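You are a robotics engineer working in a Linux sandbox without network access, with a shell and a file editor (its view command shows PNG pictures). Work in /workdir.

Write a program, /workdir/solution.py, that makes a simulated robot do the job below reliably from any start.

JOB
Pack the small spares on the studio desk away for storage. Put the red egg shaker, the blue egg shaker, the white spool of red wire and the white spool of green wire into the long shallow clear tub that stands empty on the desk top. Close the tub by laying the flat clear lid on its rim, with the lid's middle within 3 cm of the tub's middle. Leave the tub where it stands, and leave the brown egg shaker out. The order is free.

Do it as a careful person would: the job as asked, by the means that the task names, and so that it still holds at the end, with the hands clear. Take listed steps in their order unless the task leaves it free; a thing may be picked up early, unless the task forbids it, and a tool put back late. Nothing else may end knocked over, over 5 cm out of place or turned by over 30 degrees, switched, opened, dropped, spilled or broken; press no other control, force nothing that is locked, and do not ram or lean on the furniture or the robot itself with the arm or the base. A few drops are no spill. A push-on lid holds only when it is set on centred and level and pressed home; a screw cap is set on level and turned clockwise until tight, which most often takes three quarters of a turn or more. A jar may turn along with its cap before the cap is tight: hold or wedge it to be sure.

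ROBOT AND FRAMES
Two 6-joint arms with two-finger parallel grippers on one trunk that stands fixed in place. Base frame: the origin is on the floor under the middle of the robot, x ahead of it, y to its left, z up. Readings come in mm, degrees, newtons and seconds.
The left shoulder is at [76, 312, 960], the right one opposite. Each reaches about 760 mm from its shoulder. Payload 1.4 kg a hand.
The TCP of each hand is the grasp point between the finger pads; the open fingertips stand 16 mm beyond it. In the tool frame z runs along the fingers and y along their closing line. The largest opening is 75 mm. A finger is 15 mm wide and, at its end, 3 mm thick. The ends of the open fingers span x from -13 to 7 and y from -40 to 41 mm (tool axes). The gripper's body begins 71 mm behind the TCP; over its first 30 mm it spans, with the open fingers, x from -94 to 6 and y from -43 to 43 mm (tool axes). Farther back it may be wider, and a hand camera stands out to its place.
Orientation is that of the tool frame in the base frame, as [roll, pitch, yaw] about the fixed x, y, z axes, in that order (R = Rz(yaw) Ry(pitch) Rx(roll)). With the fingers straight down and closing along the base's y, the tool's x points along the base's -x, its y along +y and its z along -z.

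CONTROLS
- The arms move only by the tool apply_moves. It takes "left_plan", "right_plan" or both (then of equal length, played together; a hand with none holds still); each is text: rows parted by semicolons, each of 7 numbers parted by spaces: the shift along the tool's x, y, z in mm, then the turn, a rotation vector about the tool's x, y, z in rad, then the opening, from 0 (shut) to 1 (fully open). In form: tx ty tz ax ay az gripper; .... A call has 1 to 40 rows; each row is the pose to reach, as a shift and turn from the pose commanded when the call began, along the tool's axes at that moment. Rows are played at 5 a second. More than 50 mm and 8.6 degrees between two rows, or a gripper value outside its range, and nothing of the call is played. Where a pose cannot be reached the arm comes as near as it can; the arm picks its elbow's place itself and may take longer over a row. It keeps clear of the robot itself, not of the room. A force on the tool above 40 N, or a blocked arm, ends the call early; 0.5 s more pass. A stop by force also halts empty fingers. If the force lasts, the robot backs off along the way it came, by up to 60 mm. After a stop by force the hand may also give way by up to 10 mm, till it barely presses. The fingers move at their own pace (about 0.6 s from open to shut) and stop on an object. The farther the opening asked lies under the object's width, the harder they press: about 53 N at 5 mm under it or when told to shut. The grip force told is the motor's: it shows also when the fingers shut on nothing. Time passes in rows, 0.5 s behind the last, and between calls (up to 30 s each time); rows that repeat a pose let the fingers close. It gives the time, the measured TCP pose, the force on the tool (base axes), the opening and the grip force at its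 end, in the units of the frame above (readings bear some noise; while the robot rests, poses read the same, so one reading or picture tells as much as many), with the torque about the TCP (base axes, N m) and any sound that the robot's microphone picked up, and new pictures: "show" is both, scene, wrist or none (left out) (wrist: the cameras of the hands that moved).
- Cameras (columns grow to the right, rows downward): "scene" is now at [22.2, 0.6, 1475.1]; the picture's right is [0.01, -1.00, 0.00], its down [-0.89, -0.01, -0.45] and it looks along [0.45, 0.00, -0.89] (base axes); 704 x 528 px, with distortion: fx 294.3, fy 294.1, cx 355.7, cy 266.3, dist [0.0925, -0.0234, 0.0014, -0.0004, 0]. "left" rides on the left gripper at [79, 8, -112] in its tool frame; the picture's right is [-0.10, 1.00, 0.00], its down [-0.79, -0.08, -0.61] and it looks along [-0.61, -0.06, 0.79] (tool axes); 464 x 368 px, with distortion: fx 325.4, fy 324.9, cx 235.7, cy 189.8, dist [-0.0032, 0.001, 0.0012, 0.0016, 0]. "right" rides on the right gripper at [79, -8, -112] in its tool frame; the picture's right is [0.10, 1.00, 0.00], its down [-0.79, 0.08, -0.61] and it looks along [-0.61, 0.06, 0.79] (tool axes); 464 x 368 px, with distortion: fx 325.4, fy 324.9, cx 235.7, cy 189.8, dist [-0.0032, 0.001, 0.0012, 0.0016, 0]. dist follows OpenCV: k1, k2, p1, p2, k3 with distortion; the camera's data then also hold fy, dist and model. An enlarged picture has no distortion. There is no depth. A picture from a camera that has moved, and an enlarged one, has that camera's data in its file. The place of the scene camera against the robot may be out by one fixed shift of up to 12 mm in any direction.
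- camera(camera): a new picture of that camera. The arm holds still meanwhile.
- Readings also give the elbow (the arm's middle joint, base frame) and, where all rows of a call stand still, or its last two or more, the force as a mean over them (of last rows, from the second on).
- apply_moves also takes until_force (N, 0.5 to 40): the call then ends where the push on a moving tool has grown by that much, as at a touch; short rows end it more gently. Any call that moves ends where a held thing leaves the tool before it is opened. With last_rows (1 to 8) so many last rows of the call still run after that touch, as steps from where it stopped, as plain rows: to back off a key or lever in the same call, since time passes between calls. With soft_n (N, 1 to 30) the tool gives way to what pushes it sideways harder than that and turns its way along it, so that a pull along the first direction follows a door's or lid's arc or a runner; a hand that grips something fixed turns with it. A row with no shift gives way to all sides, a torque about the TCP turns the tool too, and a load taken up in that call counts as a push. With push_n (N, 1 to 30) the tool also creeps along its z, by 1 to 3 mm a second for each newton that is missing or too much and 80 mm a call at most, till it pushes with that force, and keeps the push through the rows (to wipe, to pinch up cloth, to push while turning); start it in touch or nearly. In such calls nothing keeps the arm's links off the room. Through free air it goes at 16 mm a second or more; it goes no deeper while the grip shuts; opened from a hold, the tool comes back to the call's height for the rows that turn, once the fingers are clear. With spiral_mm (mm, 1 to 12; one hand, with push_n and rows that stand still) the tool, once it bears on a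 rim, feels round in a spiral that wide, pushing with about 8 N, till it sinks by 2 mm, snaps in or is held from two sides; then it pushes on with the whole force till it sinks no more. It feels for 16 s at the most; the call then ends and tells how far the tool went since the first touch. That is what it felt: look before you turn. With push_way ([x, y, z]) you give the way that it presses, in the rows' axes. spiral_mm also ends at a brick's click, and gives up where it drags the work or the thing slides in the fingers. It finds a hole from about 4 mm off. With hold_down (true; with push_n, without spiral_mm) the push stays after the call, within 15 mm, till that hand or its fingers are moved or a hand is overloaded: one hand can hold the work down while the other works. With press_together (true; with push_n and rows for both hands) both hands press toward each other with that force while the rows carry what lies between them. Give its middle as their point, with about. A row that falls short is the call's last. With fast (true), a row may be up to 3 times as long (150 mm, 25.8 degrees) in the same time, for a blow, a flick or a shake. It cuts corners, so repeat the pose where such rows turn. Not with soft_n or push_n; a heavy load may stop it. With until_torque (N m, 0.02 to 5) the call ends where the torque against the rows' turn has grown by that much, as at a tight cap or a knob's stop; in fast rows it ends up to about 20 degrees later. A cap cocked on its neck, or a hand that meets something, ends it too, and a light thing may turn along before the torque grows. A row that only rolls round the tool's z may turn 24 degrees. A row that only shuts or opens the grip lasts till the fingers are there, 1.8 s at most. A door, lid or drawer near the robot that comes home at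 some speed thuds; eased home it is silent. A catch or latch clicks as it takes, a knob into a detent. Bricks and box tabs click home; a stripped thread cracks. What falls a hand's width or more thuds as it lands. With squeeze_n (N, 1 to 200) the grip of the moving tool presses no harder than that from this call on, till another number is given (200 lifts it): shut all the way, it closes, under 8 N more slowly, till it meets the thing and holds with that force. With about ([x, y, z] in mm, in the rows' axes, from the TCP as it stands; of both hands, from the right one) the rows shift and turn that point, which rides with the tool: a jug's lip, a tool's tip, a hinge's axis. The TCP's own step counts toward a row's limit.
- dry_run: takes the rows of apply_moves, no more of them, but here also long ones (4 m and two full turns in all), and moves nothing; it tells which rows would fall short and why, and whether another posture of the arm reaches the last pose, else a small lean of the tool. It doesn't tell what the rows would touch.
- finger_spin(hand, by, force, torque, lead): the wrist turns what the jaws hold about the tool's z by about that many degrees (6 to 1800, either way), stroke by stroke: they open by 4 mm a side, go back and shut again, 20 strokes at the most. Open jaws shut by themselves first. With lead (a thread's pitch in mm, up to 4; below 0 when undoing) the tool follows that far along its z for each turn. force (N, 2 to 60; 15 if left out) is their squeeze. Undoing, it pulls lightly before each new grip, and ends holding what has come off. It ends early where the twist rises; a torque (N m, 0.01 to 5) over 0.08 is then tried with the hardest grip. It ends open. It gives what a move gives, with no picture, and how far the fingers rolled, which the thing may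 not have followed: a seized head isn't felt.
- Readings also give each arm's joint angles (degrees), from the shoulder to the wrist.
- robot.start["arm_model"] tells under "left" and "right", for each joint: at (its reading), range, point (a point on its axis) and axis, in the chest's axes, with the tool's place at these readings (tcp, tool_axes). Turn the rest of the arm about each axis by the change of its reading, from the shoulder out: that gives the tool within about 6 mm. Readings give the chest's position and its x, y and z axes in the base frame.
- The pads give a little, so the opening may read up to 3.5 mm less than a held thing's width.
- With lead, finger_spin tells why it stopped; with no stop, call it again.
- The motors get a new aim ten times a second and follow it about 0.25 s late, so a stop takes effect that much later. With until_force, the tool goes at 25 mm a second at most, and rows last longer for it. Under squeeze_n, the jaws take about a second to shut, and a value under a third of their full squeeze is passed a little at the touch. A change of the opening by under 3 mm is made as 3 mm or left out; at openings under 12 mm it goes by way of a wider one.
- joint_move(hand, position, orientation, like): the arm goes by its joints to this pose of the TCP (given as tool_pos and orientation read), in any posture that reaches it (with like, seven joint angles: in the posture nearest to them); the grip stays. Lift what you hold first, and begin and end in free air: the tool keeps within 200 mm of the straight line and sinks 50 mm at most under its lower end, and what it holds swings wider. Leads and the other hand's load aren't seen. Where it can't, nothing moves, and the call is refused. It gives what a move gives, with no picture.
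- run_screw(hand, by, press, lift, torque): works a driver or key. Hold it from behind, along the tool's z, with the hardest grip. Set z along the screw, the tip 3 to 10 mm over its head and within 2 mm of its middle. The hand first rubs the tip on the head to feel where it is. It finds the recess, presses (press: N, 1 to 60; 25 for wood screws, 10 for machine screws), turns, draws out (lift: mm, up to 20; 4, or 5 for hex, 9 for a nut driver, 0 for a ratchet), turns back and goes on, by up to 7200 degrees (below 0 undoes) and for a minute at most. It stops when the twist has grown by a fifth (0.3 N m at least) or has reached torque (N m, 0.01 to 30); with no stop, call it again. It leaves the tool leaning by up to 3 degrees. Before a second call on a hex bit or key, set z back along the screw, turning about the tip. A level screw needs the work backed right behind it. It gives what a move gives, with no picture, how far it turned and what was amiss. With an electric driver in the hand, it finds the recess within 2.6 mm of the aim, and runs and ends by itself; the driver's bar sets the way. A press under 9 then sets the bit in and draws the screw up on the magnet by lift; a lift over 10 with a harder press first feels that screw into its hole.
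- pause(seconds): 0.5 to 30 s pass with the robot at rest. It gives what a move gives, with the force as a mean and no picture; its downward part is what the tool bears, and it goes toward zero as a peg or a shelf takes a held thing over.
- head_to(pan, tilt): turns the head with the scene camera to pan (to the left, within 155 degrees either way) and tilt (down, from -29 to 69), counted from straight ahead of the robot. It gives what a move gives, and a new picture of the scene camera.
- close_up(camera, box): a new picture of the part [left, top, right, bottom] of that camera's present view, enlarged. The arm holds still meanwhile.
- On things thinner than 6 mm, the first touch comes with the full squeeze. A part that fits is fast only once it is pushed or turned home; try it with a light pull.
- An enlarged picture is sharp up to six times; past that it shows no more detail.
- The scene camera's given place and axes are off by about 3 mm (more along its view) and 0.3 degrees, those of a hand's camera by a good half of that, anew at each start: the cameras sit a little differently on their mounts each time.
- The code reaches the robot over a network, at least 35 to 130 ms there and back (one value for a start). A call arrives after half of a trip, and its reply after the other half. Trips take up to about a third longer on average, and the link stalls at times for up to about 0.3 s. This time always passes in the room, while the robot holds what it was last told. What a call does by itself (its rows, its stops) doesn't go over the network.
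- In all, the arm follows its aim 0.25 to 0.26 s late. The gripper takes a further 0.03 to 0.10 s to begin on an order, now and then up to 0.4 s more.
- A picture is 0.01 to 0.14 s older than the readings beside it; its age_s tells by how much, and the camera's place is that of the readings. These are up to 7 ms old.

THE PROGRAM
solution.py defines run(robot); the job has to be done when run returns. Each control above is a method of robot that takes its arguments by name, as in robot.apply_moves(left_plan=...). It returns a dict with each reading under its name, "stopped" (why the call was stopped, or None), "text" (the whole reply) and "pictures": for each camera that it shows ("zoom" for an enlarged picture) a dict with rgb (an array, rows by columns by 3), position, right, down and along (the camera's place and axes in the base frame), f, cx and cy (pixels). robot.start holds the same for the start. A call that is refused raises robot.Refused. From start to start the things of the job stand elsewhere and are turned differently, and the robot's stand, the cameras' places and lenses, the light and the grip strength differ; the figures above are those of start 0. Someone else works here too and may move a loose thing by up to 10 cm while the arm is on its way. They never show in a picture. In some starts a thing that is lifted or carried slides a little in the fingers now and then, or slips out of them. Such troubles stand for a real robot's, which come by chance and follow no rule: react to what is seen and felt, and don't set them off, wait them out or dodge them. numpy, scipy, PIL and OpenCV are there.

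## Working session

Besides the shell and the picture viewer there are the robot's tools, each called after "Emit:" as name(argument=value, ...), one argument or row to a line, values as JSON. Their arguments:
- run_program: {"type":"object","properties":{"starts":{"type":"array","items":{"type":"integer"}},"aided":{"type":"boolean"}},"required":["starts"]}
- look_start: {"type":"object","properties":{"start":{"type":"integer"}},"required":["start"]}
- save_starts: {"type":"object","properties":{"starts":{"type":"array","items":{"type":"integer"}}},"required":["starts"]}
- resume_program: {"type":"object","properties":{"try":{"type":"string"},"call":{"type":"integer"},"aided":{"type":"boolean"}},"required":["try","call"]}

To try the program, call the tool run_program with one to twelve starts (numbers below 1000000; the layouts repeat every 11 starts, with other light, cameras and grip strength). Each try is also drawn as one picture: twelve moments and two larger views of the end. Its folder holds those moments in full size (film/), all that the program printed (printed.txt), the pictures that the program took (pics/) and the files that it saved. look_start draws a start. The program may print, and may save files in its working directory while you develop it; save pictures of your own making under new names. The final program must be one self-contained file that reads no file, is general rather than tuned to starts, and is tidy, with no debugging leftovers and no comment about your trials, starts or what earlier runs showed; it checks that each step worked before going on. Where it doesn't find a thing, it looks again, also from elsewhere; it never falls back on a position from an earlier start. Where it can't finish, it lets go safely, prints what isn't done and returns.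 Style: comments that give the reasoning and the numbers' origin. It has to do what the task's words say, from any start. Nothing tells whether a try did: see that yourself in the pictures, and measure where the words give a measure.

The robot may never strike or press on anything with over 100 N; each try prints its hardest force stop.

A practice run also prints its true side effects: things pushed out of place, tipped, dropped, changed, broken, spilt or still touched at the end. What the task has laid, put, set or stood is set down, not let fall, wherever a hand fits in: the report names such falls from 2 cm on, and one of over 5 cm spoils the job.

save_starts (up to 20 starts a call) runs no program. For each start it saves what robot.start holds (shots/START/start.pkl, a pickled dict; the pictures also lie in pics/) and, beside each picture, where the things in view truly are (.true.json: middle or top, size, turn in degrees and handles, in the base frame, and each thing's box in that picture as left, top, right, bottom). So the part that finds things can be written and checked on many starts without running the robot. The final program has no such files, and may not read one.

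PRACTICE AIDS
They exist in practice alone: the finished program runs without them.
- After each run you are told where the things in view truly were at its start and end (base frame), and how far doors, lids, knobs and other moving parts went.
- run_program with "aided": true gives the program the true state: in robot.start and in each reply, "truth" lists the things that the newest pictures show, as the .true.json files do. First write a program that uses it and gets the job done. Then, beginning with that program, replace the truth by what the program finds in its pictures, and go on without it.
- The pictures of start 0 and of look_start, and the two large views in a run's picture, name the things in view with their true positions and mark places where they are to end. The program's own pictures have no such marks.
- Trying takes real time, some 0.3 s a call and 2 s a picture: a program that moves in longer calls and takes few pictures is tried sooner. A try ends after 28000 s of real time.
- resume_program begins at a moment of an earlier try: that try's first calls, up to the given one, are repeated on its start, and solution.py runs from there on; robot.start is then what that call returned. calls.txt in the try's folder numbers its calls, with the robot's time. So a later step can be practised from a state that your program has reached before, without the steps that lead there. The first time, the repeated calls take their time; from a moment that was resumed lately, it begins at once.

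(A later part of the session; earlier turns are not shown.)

```bash
cd /workdir/dev; cat p6_*.py p7_*.py
```

```text
# ---------------------------------------------------------------- packing the spares

SPARE_SQUEEZE = 16  # N: some ten times the weight of a spool, yet too little to squeeze an egg out
TRIES = 6           # for each spare


def withdraw(arm):
    """Takes the empty hand straight up, then out of the way; after a stop it goes on from where it is."""
    for tries_left in (2, 1, 0):
        try:
            arm.rise()
            return arm.park()
        except Setback:
            if not tries_left:
                raise


def sight(arm, thing):
    """The Thing as the hand's camera sees it within about 30 mm of where it should be, or None.

    Its distance comes from its size. So its place against the fingers is right to about 2 mm,
    although the hand itself lies some degrees from where it is read.
    """
    share, seen = find_round(arm.look(), thing, 25, 24, LYING if thing.kind == "egg" else ())
    return seen if share >= 0.6 else None


def approach(scene, plan, leeway):
    """Brings the open fingers round the thing, looking on the way in; returns it as the hand saw it."""
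    _, thing, arm, pick, _ = plan

    def stand_off(off):
        return grasp_position(thing.kind, thing.middle, pick.axes) + off * way_out(pick.axes)

    arm.reach(at_height(stand_off(STAND_OFFS[0]), CRUISE), pick.axes, 40, 12, far=True, opening=pick.opening)
    for off in STAND_OFFS:
        arm.reach(stand_off(off), pick.axes, 20, tolerance=6 if off else 4)
        seen = sight(arm, thing)
        if off and (seen is None or length(seen.middle - plan.thing.middle) > leeway):
            raise Setback(f"the {thing.name} is not where it was seen")
        # Between the fingers a thing is half hidden and seen very flat, so that look may only fine-tune.
        if off or seen and length(seen.middle - thing.middle) < 8:
            thing = seen
    arm.reach(stand_off(0), pick.axes, 10, tolerance=2)
    if length(thing.middle - plan.thing.middle) < 15:
        scene.learn(thing.middle - plan.thing.middle)
    return thing


def holds_spare(arm):
    return arm.opening > 20  # the narrowest grip is a spool by its flanges, 30 mm


def check_hold(arm, thing):
    if not holds_spare(arm):
        raise Setback(f"the {thing.name} is not in the {arm.name} hand")


def hover(arm, position, axes):
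    arm.reach(at_height(position, CRUISE), axes, 30, tolerance=8, far=True)


def lower(arm, position, axes):
    """Goes from cruising height straight down to the pose, ever more slowly."""
    arm.reach(position + 40 * UP, axes, 20, tolerance=4)
    arm.reach(position + 12 * UP, axes, 10, tolerance=2.5)
    arm.move(position, axes, 5)


def carry_into_tub(scene, plan, thing):
    """Lifts the gripped thing and lowers it onto the tub's floor; returns it as it stands there."""
    arm, place = plan.arm, plan.place
    height_error = thing.middle[2] - plan.thing.middle[2]  # of this arm's readings
    held, axis = (thing.middle - arm.position) @ arm.axes, thing.axis @ arm.axes  # in the tool frame
    position = grasp_position(thing.kind, place.middle, place.axes)
    arm.rise()
    check_hold(arm, thing)
    hover(arm, position, place.axes)
    check_hold(arm, thing)
    # The arm hides up to half of the rim, which is enough to tell whether the tub is still there.
    tub = scene.tub_again(0.45)
    if tub and length(tub.centre - scene.tub.centre) > 10:
        raise Setback("the tub has been moved")

    # The thing may have slid in the fingers; its lowest point is to meet the floor.
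    expected = Thing(thing.name, arm.position + arm.axes @ held, arm.axes @ axis)
    seen = sight(arm, expected)
    if seen and length(seen.middle - expected.middle) < 15:
        held = (seen.middle - arm.position) @ arm.axes
    z = DESK + TUB_FLOOR + rest_height(thing.kind, place.axes @ axis) - (place.axes @ held)[2] + height_error
    lower(arm, at_height(position, z - 1), place.axes)
    check_hold(arm, thing)
    return Thing(thing.name, at_height(arm.position + arm.axes @ held, place.middle[2]))


def let_go(arm, thing):
    """Opens the fingers. A spool's thin flange can cling to a pad, so they feel for it just above its top."""
    position, axes = arm.position, arm.axes
    arm.grip(thing.width + LOOSE)
    for _ in range(3 if thing.kind == "spool" else 0):
        arm.reach(position + 38 * UP, axes, 20, tolerance=12)
        arm.grip(0, rows=5)
        if not holds_spare(arm):
            break
        arm.move(position - 3 * UP, axes, 5)
        arm.grip(thing.width + LOOSE)


def pack(scene, plan, leeway):
    """Moves one spare into the tub. After a setback, what is still in the hand goes back where it stood."""
    arm = plan.arm
    try:
        thing = approach(scene, plan, leeway)
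        origin = arm.position, arm.axes
        try:
            arm.grip(0, rows=5, squeeze_n=SPARE_SQUEEZE)
            check_hold(arm, thing)
            scene.spares[thing.name] = carry_into_tub(scene, plan, thing)
        except Setback:
            arm.grip(0)
            if holds_spare(arm):
                arm.rise()
                hover(arm, *origin)
                lower(arm, *origin)
            raise
        finally:
            if holds_spare(arm):
                let_go(arm, thing)
    finally:
        withdraw(arm)


def seek_with_hands(scene, arms):
    """Looks for missing spares with the hands' cameras, which see behind things that hide them from the head."""
    for arm in arms:
        for y in (450, 250, 50):
            # With the fingers down, the camera looks 38 degrees ahead of them, at the desk's middle.
            position = np.array([470, arm.side * y, CRUISE + 50])
            arm.move(position, leaning(arm.heading_to(position), 0), 40, far=True)
            scene.note_spares(arm.look(), (585, 1.3 * arm.side * y), (205, 200))
        arm.park()


def pack_spares(scene, arms):
    """Packs whatever a fresh look finds outside the tub, till nothing is left or can be done."""
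    failed = {name: [] for name in SPARES}
    for _ in range(TRIES * len(SPARES)):
        scene.survey()
        if not scene.list_spares() and not scene.loose() and not scene.search(scene.list_spares):
            seek_with_hands(scene, arms)
        plans = plan_packing(arms, scene.loose(), scene.tub, scene.obstacles(), sum(failed.values(), []))
        plan = next((plan for plan in plans if len(failed[plan.thing.name]) < TRIES), None)
        if plan is None:
            return
        try:
            # Camera and arm disagree by up to 20 mm; more means that the thing has been moved, unless it recurs.
            pack(scene, plan, leeway=20 + 6 * len(failed[plan.thing.name]))
        except Setback as setback:
            print(f"Trying again: {setback}.")
            failed[plan.thing.name].append(plan)


# ---------------------------------------------------------------- the lid

# The lid is pinched by a long edge, one finger over it and one under it, where it overhangs its box.
BITE = 17.0         # how far the fingertips reach in over the edge
LID_OPENING = 70.0
LID_ENTRY = 22.0    # the TCP comes in this much over the lid; the lower finger still passes 10 mm under it
BOX_EDGE = 155.0    # from the gripped edge to the box's far edge, about which the lid tips
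LAY_TILT = 5.0      # the far edge touches the rim first
LID_CRUISE = RIM + 60
# The lid overhangs the rim by just 3 mm. To leave the lower finger a way out it is laid this far
# toward the robot, and then pushed to the middle.
LAY_OFFSET = BITE - 1
Pinch = namedtuple("Pinch", "score arm lid point axes tilt")  # point and axes: the tool in the lid's frame


def tool_pose(pinch, centre, lid_axes):
    return centre + lid_axes @ pinch.point, lid_axes @ pinch.axes


def entry_pose(pinch, back):
    """The open hand at the resting lid, back mm outside its place on the edge."""
    axes = turn(2, yaw_of(pinch.lid.axes))
    position = pinch.lid.centre + pinch.lid.axes @ pinch.point + axes @ [0, back, LID_ENTRY]
    return position, axes @ turn(0, pinch.tilt) @ pinch.axes


def over_tub(tub, z):
    """The lid's pose for laying it down, with its middle at height z."""
    return tub.world([0, LAY_OFFSET], z), tub.axes @ turn(0, LAY_TILT)


def carry_path(pinch, tub):
    """The tool's poses while the lid's middle goes straight to the tub and the lid turns on the way."""
    start, goal = at_height(pinch.lid.centre, LID_CRUISE), over_tub(tub, LID_CRUISE)[0]
    yaw = yaw_of(pinch.lid.axes)
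    swing = (tub.yaw - yaw + 180) % 360 - 180
    return lambda s: tool_pose(pinch, start + s * (goal - start), turn(2, yaw + s * swing) @ turn(0, LAY_TILT))


def plan_pinch(arms, lid, tub):
    """The best Pinch that an arm can take and hold all the way to the tub, or None.

    The hand lies nearly level, so it is tipped up as far as it takes to clear the tub.
    """
    pinches = []
    for arm in arms:
        hand = hand_shape(LID_OPENING, arm.side)
        for edge, flip, along, slant, tilt in zip(*grid((0, 180), (1, -1), range(-130, 131, 20), (-30, -15, 0, 15, 30), (8, 12, 16))):
            axes = turn(2, slant) @ np.array([[flip, 0, 0], [0, 0, -1], [0, flip, 0]])
            pinch = Pinch(0, arm, lid._replace(axes=lid.axes @ turn(2, edge)),
                          np.array([along, LID_HALF[1] + 16 - BITE, 0]), axes, tilt)  # the tips are 16 beyond the TCP
            entries = [entry_pose(pinch, back) for back in (0, 30)]
            if arm.spare(*entries[0]) < 2:
                continue
            poses = [*entries, *map(carry_path(pinch, tub), np.linspace(0, 1, 6)), tool_pose(pinch, *over_tub(tub, LID_ON_TUB))]
            spare = arm.spare(*map(np.array, zip(*poses))).min()
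            room = min(clearance(hand, *pose, [tub]) for pose in entries)
            if spare > 2 and room > 0:
                # Far from the lid's middle, or aslant, its weight twists the grip more.
                score = roominess(room) + min(spare, 10) - 0.02 * abs(along) - 0.1 * abs(slant) - 0.4 * tilt
                pinches.append(pinch._replace(score=score))
    return next(iter(best(pinches)), None)


class TubView:
    """Sees the lid over the tub by what it adds to a picture of the open tub, whose own edges so drop out."""

    def __init__(self, scene):
        self.scene, self.tub = scene, scene.tub
        self.box = scene.box(self.tub.centre, TUB_HALF + 70, RIM + 20, self.tub.yaw)
        self.open_tub = haze(scene.close_up(self.box))

    def find(self, centre, axes, play):
        """The lid's Fit within 50 mm and 15 degrees of that pose, or None."""
        camera = self.scene.close_up(self.box)
        outline = lid_outline(14, (camera.position - centre) @ axes, lambda camera: haze(camera) - self.open_tub, 8)
        fit = outline.sweep(camera, centre, axes, 50, range(-15, 16))
        fit = outline.refine(camera, fit, play, (10, 7, 4, 2.5))
        return fit if fit.share > 0.5 else None

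    def find_resting(self):
        return self.find(at_height(self.tub.centre, LID_ON_TUB), self.tub.axes, (10, 10, 0, 0, 0, 3))

    def offset(self, lid):
        """How far the lid's middle lies to the left and toward the robot of the tub's, and its turn."""
        return self.tub.local(lid.centre), yaw_of(self.tub.axes.T @ lid.axes)


def holds_lid(arm):
    return arm.opening > 1.5  # the pads give by up to 3.5 of its 6 mm


def check_lid(arm):
    if not holds_lid(arm):
        raise Setback("the lid is not in the hand")


def approach_lid(scene, pinch):
    """Brings the open fingers round the lid's edge, and makes sure on the way that it still lies there."""
    arm = pinch.arm
    position, axes = entry_pose(pinch, 30)
    arm.reach(position + 80 * UP, axes, 40, tolerance=8, far=True, opening=LID_OPENING)
    for pose, step, tolerance in ((entry_pose(pinch, 30), 20, 3), (entry_pose(pinch, 0), 10, 2)):
        lid = scene.lid_again()
        if lid is None or length(lid.centre - scene.lid.centre) > 10:
            raise Setback("the lid is not where it was seen")
        arm.reach(*pose, step, tolerance)


def pinch_lid(pinch):
    """The closing lower finger tips the lid up; the hand rises with it till lid and fingers are parallel."""
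    position, axes = entry_pose(pinch, 0)
    rise = BOX_EDGE * np.tan(np.radians(pinch.tilt)) - LID_ENTRY - 1
    pinch.arm.move(position + rise * UP, axes, max(rise, 1) / 4, opening=10, squeeze_n=200)
    pinch.arm.grip(0)
    check_lid(pinch.arm)


def lay_lid(pinch, view):
    """Carries the pinched lid over the tub and lowers it till its far edge is on the rim."""
    arm, path = pinch.arm, carry_path(pinch, view.tub)
    arm.reach(*path(0), 15, tolerance=6)  # under the load the arm sags by centimetres at first
    check_lid(arm)
    arm.follow(path, 22)
    touch = LID_ON_TUB + LID_HALF[1] * np.sin(np.radians(LAY_TILT))
    for z in (touch + 25, touch + 12, touch + 12, touch + 12):
        check_lid(arm)
        # Seeing the lid against the tub takes out the errors of the arm and any slide in the fingers.
        axes = arm.axes @ pinch.axes.T
        lid = view.find(arm.position - axes @ pinch.point, axes, (10, 10, 8, 5, 4, 3))
        if lid is None:
            raise Setback("the lid is not to be seen over the tub")
        pinch = pinch._replace(point=(arm.position - lid.centre) @ lid.axes, axes=lid.axes.T @ arm.axes)
        centre, axes = over_tub(view.tub, z)
        if length(lid.centre - centre) < 3 and np.degrees(length(rotvec(lid.axes @ axes.T))) < 1.2:
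            break
        arm.reach(*tool_pose(pinch, centre, axes), 10, tolerance=2)
    arm.move(*tool_pose(pinch, *over_tub(view.tub, touch - 2)), 4)
    check_lid(arm)


def release_lid(arm):
    """The lower finger lets the near edge down as the grip slowly opens; then the hand backs out level."""
    for opening in (14, 22, 30, 40, 50):
        arm.grip(opening, rows=2)
    arm.shift(-40 * unit(arm.axes[:, 2] * [1, 1, 0]), 10)


def move_lid(scene, arms, view):
    """Moves the lid onto the tub. After a setback, a lid that is still in the hand goes back on its box."""
    pinch = scene.lid and plan_pinch(arms, scene.lid, scene.tub)
    if pinch is None:
        raise Setback("no hand can take the lid" if scene.lid else "the lid is not to be seen")
    arm = pinch.arm
    try:
        approach_lid(scene, pinch)
        origin = arm.position, arm.axes
        try:
            pinch_lid(pinch)
            lay_lid(pinch, view)
        except Setback:
            arm.grip(0)
            if holds_lid(arm):
                path = carry_path(pinch, view.tub)
                here = min(np.linspace(0, 1, 21), key=lambda s: length(path(s)[0] - arm.position))
                arm.reach(*path(here), 15, tolerance=8)
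                arm.follow(lambda s: path(here - s * here), 22)
                arm.move(*origin, 10)
            raise
        finally:
            release_lid(arm)
    finally:
        withdraw(arm)


def push_lid(arms, view, lid, axis):
    """Slides the resting lid along its x (0) or y (1) to the tub's middle, with shut fingertips."""
    offset, yaw = view.offset(lid)
    side = np.sign(offset[axis])
    way = -side * turn(2, yaw_of(lid.axes))[:, axis]
    # A push of d at a lever e turns the lid by about d e / (190 mm)^2; that takes out its turn as well.
    longest = 0.6 * LID_HALF[1 - axis]
    lever = np.clip(np.radians(yaw) * 190**2 / abs(offset[axis]), -longest, longest)
    edge = lid.centre - LID_HALF[axis] * way + lever * np.cross(UP, way)
    # Leaning by 45 degrees the fingers' sloping front stands upright, so the height matters little.
    tool = leaning(view.tub.yaw - 90, 45)
    contact = np.array([-19.0, 0, 10]) if axis else np.array([-5.0, 0, 6]) + 6 * way @ tool
    position = edge - tool @ contact
    arm = max(arms, key=lambda arm: arm.spare(position, tool))
    try:
        arm.reach(at_height(position - 20 * way, CRUISE), tool, 40, tolerance=8, far=True, opening=0)
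        arm.reach(position - 20 * way, tool, 15, tolerance=2)
        # Where the fingers meet the edge is known to 5 mm, so the first stroke stops that much short.
        depth = abs(offset[axis]) - 5
        for _ in range(4):
            arm.move(position + depth * way, tool, 4)
            lid = view.find_resting()
            rest = side * view.offset(lid)[0][axis] if lid else 0
            if rest < 2:
                break
            depth += min(rest, 10)
        arm.shift(-20 * way, 10)
    finally:
        withdraw(arm)


def close_tub(scene, arms):
    """Lays the lid on the tub and centres it. Returns its offset and turn as last seen, or None."""
    view = TubView(scene)
    for _ in range(4):
        try:
            move_lid(scene, arms, view)
        except Setback as setback:
            print(f"Trying again: {setback}.")
        if view.find_resting():
            break
        scene.survey()
    for pushes_left in (3, 2, 1, 0):
        lid = view.find_resting()
        if lid is None:
            return None
        offset, yaw = view.offset(lid)
        # Along the tub first, while both ends of the rim carry the lid. No hand gets behind the far edge.
        axis = 0 if abs(offset[0]) > 7 else 1 if offset[1] > 5 else None
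        if axis is None or not pushes_left:
            return offset, yaw
        try:
            push_lid(arms, view, lid, axis)
        except Setback as setback:
            print(f"Trying again: {setback}.")


def run(robot):
    scene, arms = Scene(robot), [Arm(robot, "left"), Arm(robot, "right")]
    lid = None
    try:
        for arm in arms:
            arm.shift(np.array([-15, 0, 60]), 20)  # the hands start low, just before the desk and the lid
            arm.park()
        pack_spares(scene, arms)
        lid = close_tub(scene, arms)
    except (Setback, robot.Refused) as trouble:
        print(f"Stopped: {trouble}.")
    packed = {thing.name for thing in scene.packed()} - scene.missing
    for name in SPARES:
        if name not in packed:
            print(f"Not done: the {name} was not seen in the tub.")
    if lid is None or length(lid[0]) > 30:
        print("Not done: the lid does not lie on the middle of the tub.")
    else:
        print(f"The lid lies {length(lid[0]):.0f} mm from the tub's middle, turned by {lid[1]:.1f} degrees.")
```

```bash
cd /workdir/dev; cat rec.py sm.py slips.py mont.py lib.py ed.py; cat an.py | head -80
```

```text
# ---- dev recorder
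import pickle as _pickle, sys as _sys, time as _time
class _Rec:
    def __init__(s, robot):
        s._r=robot; s.start=robot.start; s.Refused=robot.Refused; s.log=[('start',{},robot.start,'')]
    def __getattr__(s,n):
        def call(**k):
            f=_sys._getframe(1);st=[]
            while f and f.f_code.co_name!='run': st.append(f.f_code.co_name);f=f.f_back
            r=getattr(s._r,n)(**k)
            q=dict(r)
            if q.get('pictures'): q['pictures']={c:{**p,'rgb':None,'png':cv2.imencode('.png',np.array(p['rgb']))[1]} for c,p in q['pictures'].items()}
            s.log.append((n,k,q,'/'.join(st[::-1])))
            return r
        return call
    def note(s,what,*v): s.log.append(('note',{'what':what,'v':v},{},'note'))
def _plain(v):
    if isinstance(v,Arm): return v.name
    if isinstance(v,Block): return {k:_plain(x) for k,x in vars(v).items()}
    if hasattr(v,'_asdict'): return {k:_plain(x) for k,x in v._asdict().items()}
    if isinstance(v,(list,tuple)): return [_plain(x) for x in v]
    return v
_run=run
def run(robot):
    r=_Rec(robot)
    def spy(owner,name):
        f=owner[name] if isinstance(owner,dict) else getattr(owner,name)
        def g(*a,**k):
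            v=f(*a,**k);r.note(name,_plain(v));return v
        owner.__setitem__(name,g) if isinstance(owner,dict) else setattr(owner,name,g)
    for n in('sight','plan_packing','plan_pinch'): spy(globals(),n)
    spy(TubView,'find')
    _ls=Scene.list_spares
    def ls(s):
        v=_ls(s);r.note('survey',_plain(s.tub),_plain(s.lid),_plain(list(s.spares.values())),s.shift.copy());return v
    Scene.list_spares=ls
    try: _run(r)
    finally: _pickle.dump(r.log,open('log.pkl','wb'))
# sm.py RUN-prefix : one-paragraph summary for each run
from lib import *
import os
def T(r,name): return [t for t in things(r) if t['name']==name and t['centre'][0]<830]
def near(ts,p): return min(ts,key=lambda t:np.linalg.norm(np.array(t['centre'])-p)) if ts else None
for d in sorted(sum([glob.glob('/workdir/runs/'+a+'*') for a in sys.argv[1:]],[])):
    run=d.split('/')[-1]
    if not os.path.exists(d+'/log.pkl'):continue
    log=load(run);o=[];tub0=None;mv=0;plan=None;fmax=0;miss=[];prev=None
    for i,(n,k,r,tag) in enumerate(log):
        if n=='note':
            if k['what']=='plan_packing' and k['v'][0]: plan=k['v'][0][0];done=False
            if k['what']=='sight' and k['v'][0] is None: miss.append(i)
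            continue
        if not r.get('truth'):continue
        t=T(r,'clear tub')
        if t:
            c=np.r_[t[0]['centre'],t[0]['yaw']];tub0=c if tub0 is None else tub0
            m=np.linalg.norm(c[:3]-tub0[:3])
            if m>mv+2:o.append(f'TUB{m:.0f}@{i}');mv=m
        if n=='apply_moves':
            a='left' if 'left_plan' in k else 'right';tcp=np.array(r[a+'_tool_pos']);F=np.linalg.norm(r[a+'_force'])
            if F>fmax:fmax,fi=F,i
            if r['stopped']:o.append(f"STOP@{i}:{r['stopped'][:70]}")
            if 'let_go' in tag and not done:
                done=True;nm='egg shaker' if 'egg' in plan['thing']['name'] else 'wire spool';b=near(T(prev,nm),tcp);e=near(T(r,nm),tcp)
                if b and e:
                    err=np.array(e['centre'])[:2]-plan['place']['middle'][:2]
                    o.append(f"{nm[0]}{a[0]}{plan['pick']['lean']:.0f}>{plan['place']['lean']:.0f} r{plan['pick']['room']:.0f},{plan['place']['room']:.0f} e{err[0]:.0f},{err[1]:.0f} h{b['centre'][2]-(852 if nm[0]=='e' else 839):.0f} t{b['tilt']}>{e['tilt']}")
            prev=r
    print(run,f'F{fmax:.0f}@{fi}' if fmax else '','nosight',miss,'|',' | '.join(o),'||',open(d+'/printed.txt').read().replace('\n',' ').replace('Trying again: the','AGAIN').replace("The lid lies","lid").replace(" mm from the tub's middle, turned by",""))
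from lib import *
import os
# slip-outs and things moved by others
for d in sorted(sum([glob.glob('/workdir/runs/'+a+'*') for a in sys.argv[1:]],[])):
    run=d.split('/')[-1]
    if not os.path.exists(d+'/log.pkl'):continue
    log=load(run);plan=None
    for i,(n,k,r,tag) in enumerate(log):
        if n=='note' and k['what']=='plan_packing' and k['v'][0]: plan=k['v'][0][0]
        if n=='apply_moves' and r['stopped'] and 'left the tool' in r['stopped']:
            a='left' if 'left_plan' in k else 'right';tcp=np.array(r[a+'_tool_pos']);nm='tub lid' if 'lid' in tag else 'egg shaker' if 'egg' in plan['thing']['name'] else 'wire spool'
            def at(r):
                t=min([t for t in things(r) if t['name']==nm],key=lambda t:np.linalg.norm((t['centre']-tcp)[:2]),default=None);return t and (t['centre'],t['tilt'])
            j=next(j for j in range(i,len(log)) if 'list_spares' in log[j][3] or 'find_resting' in log[j][3])
            b=max(j for j in range(i) if log[j][0]=='apply_moves')
            print(run,i,nm,tag.split('/')[2:5],'from',np.array(log[b][2][a+'_tool_pos']),at(log[b][2]),'stop',tcp,at(r),'later',at(log[j][2]))
from lib import *
import cv2
# mont.py out RUN:idx ...
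ims=[]
for a in sys.argv[2:]:
    run,ids=a.split(':');log=load(run)
    for i in ids.split(','):
        p=next(iter(log[int(i)][2]['pictures'].values()));im=pic(p)['rgb'][...,::-1].copy()
        im=cv2.resize(im,(464,368)) if im.shape[1]!=464 else im
        cv2.putText(im,f'{run[-7:]}:{i}',(5,18),0,0.6,(0,255,255),2);ims.append(im)
n=3
while len(ims)%n:ims.append(np.zeros_like(ims[0]))
cv2.imwrite(sys.argv[1],np.vstack([np.hstack(ims[i:i+n]) for i in range(0,len(ims),n)]))
import pickle,time,json,glob,sys
import numpy as np
np.set_printoptions(precision=1,suppress=True,linewidth=200)
def yaw(a): return round(np.degrees(np.arctan2(a[1,0],a[0,0])),1)
def tilt(a): return np.degrees(a[:2,2])
def load(run): return pickle.load(open(f'/workdir/runs/{run}/log.pkl','rb'))
def things(r):
    t=r.get('truth') or []
    return [a for a in (t['things'] if isinstance(t,dict) else t) if 'centre' in a and 'size' in a]
def tagged(log,tag): return [r for n,k,r,t in log if t==tag and r.get('pictures')]
def pic(p):
    import cv2
    return {**p,'rgb':cv2.imdecode(p['png'],1)} if p.get('png') is not None else p
def sub(f,a,b):
    s=open(f).read(); assert s.count(a)==1,(f,a,s.count(a)); open(f,'w').write(s.replace(a,b))
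def between(f,a,b,new):
    s=open(f).read(); assert s.count(a)==1,(f,a,s.count(a)); i=s.index(a); j=s.index(b,i) if b else len(s); open(f,'w').write(s[:i]+new+s[j:])
from lib import *
from scipy.spatial.transform import Rotation
# an.py RUN [first last] : detailed trace
log=load(sys.argv[1]);lo,hi=(int(sys.argv[2]),int(sys.argv[3])) if len(sys.argv)>3 else (0,1e9);arm='left';c=0
for i,(n,k,r,tag) in enumerate(log):
    if n not in('note','start'):c+=1
    if n=='apply_moves': arm='left' if 'left_plan' in k else 'right'
    if not lo<=i<=hi:continue
    tag='/'.join(t for t in tag.split('/') if t not in('play','follow','move','pack_spares','close_tub','g','<lambda>','ls'))
    if n=='note':
        w,v=k['what'],k['v'];v0=v[0]
        if w=='sight': print(i,'   sight',v0 and (v0['middle'],v0['axis']))
        elif w=='find': print(i,'   lid',v0 and (round(v0['share'],2),v0['centre'],yaw(v0['axes']),tilt(v0['axes'])))
        elif w=='survey': print(i,'   survey tub',v0['centre'],round(v0['yaw'],1),'lid',round(v[1]['share'],2),v[1]['centre'],[(t['name'],t['middle'][:2]) for t in v[2]],'shift',v[3])
        elif w=='plan_packing' and v0: p=v0[0];print(i,'   plan',p['thing']['name'],p['arm'],p['pick']['lean'],round(p['pick']['room']),p['place']['lean'],round(p['place']['room']),p['place']['middle'])
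        elif w=='plan_pinch' and v0: print(i,'   pinch',v0['arm'],v0['point'],v0['tilt'])
    elif n=='apply_moves':
        print(i,f'c{c}',tag,f"t{r['t']:.0f}",arm[0],np.array(r[arm+'_tool_pos']),'F',np.array(r[arm+'_force']),'o',r[arm+'_opening'],r['stopped'] or '')
    elif r.get('truth'):
        T=things(r);tcp=np.array(r.get(arm+'_tool_pos',[0,0,0]))
        print(i,f'c{c}',tag,n,' '.join(f"{t['name'].split()[-1][:3]}{np.array(t['centre']).astype(int)}y{t['yaw']:.0f}t{t['tilt']}" for t in T if t['name'] in('tub lid','clear tub','egg shaker','wire spool') and t['centre'][2]<1100 and t['centre'][0]<800).replace('  ',' '))
```

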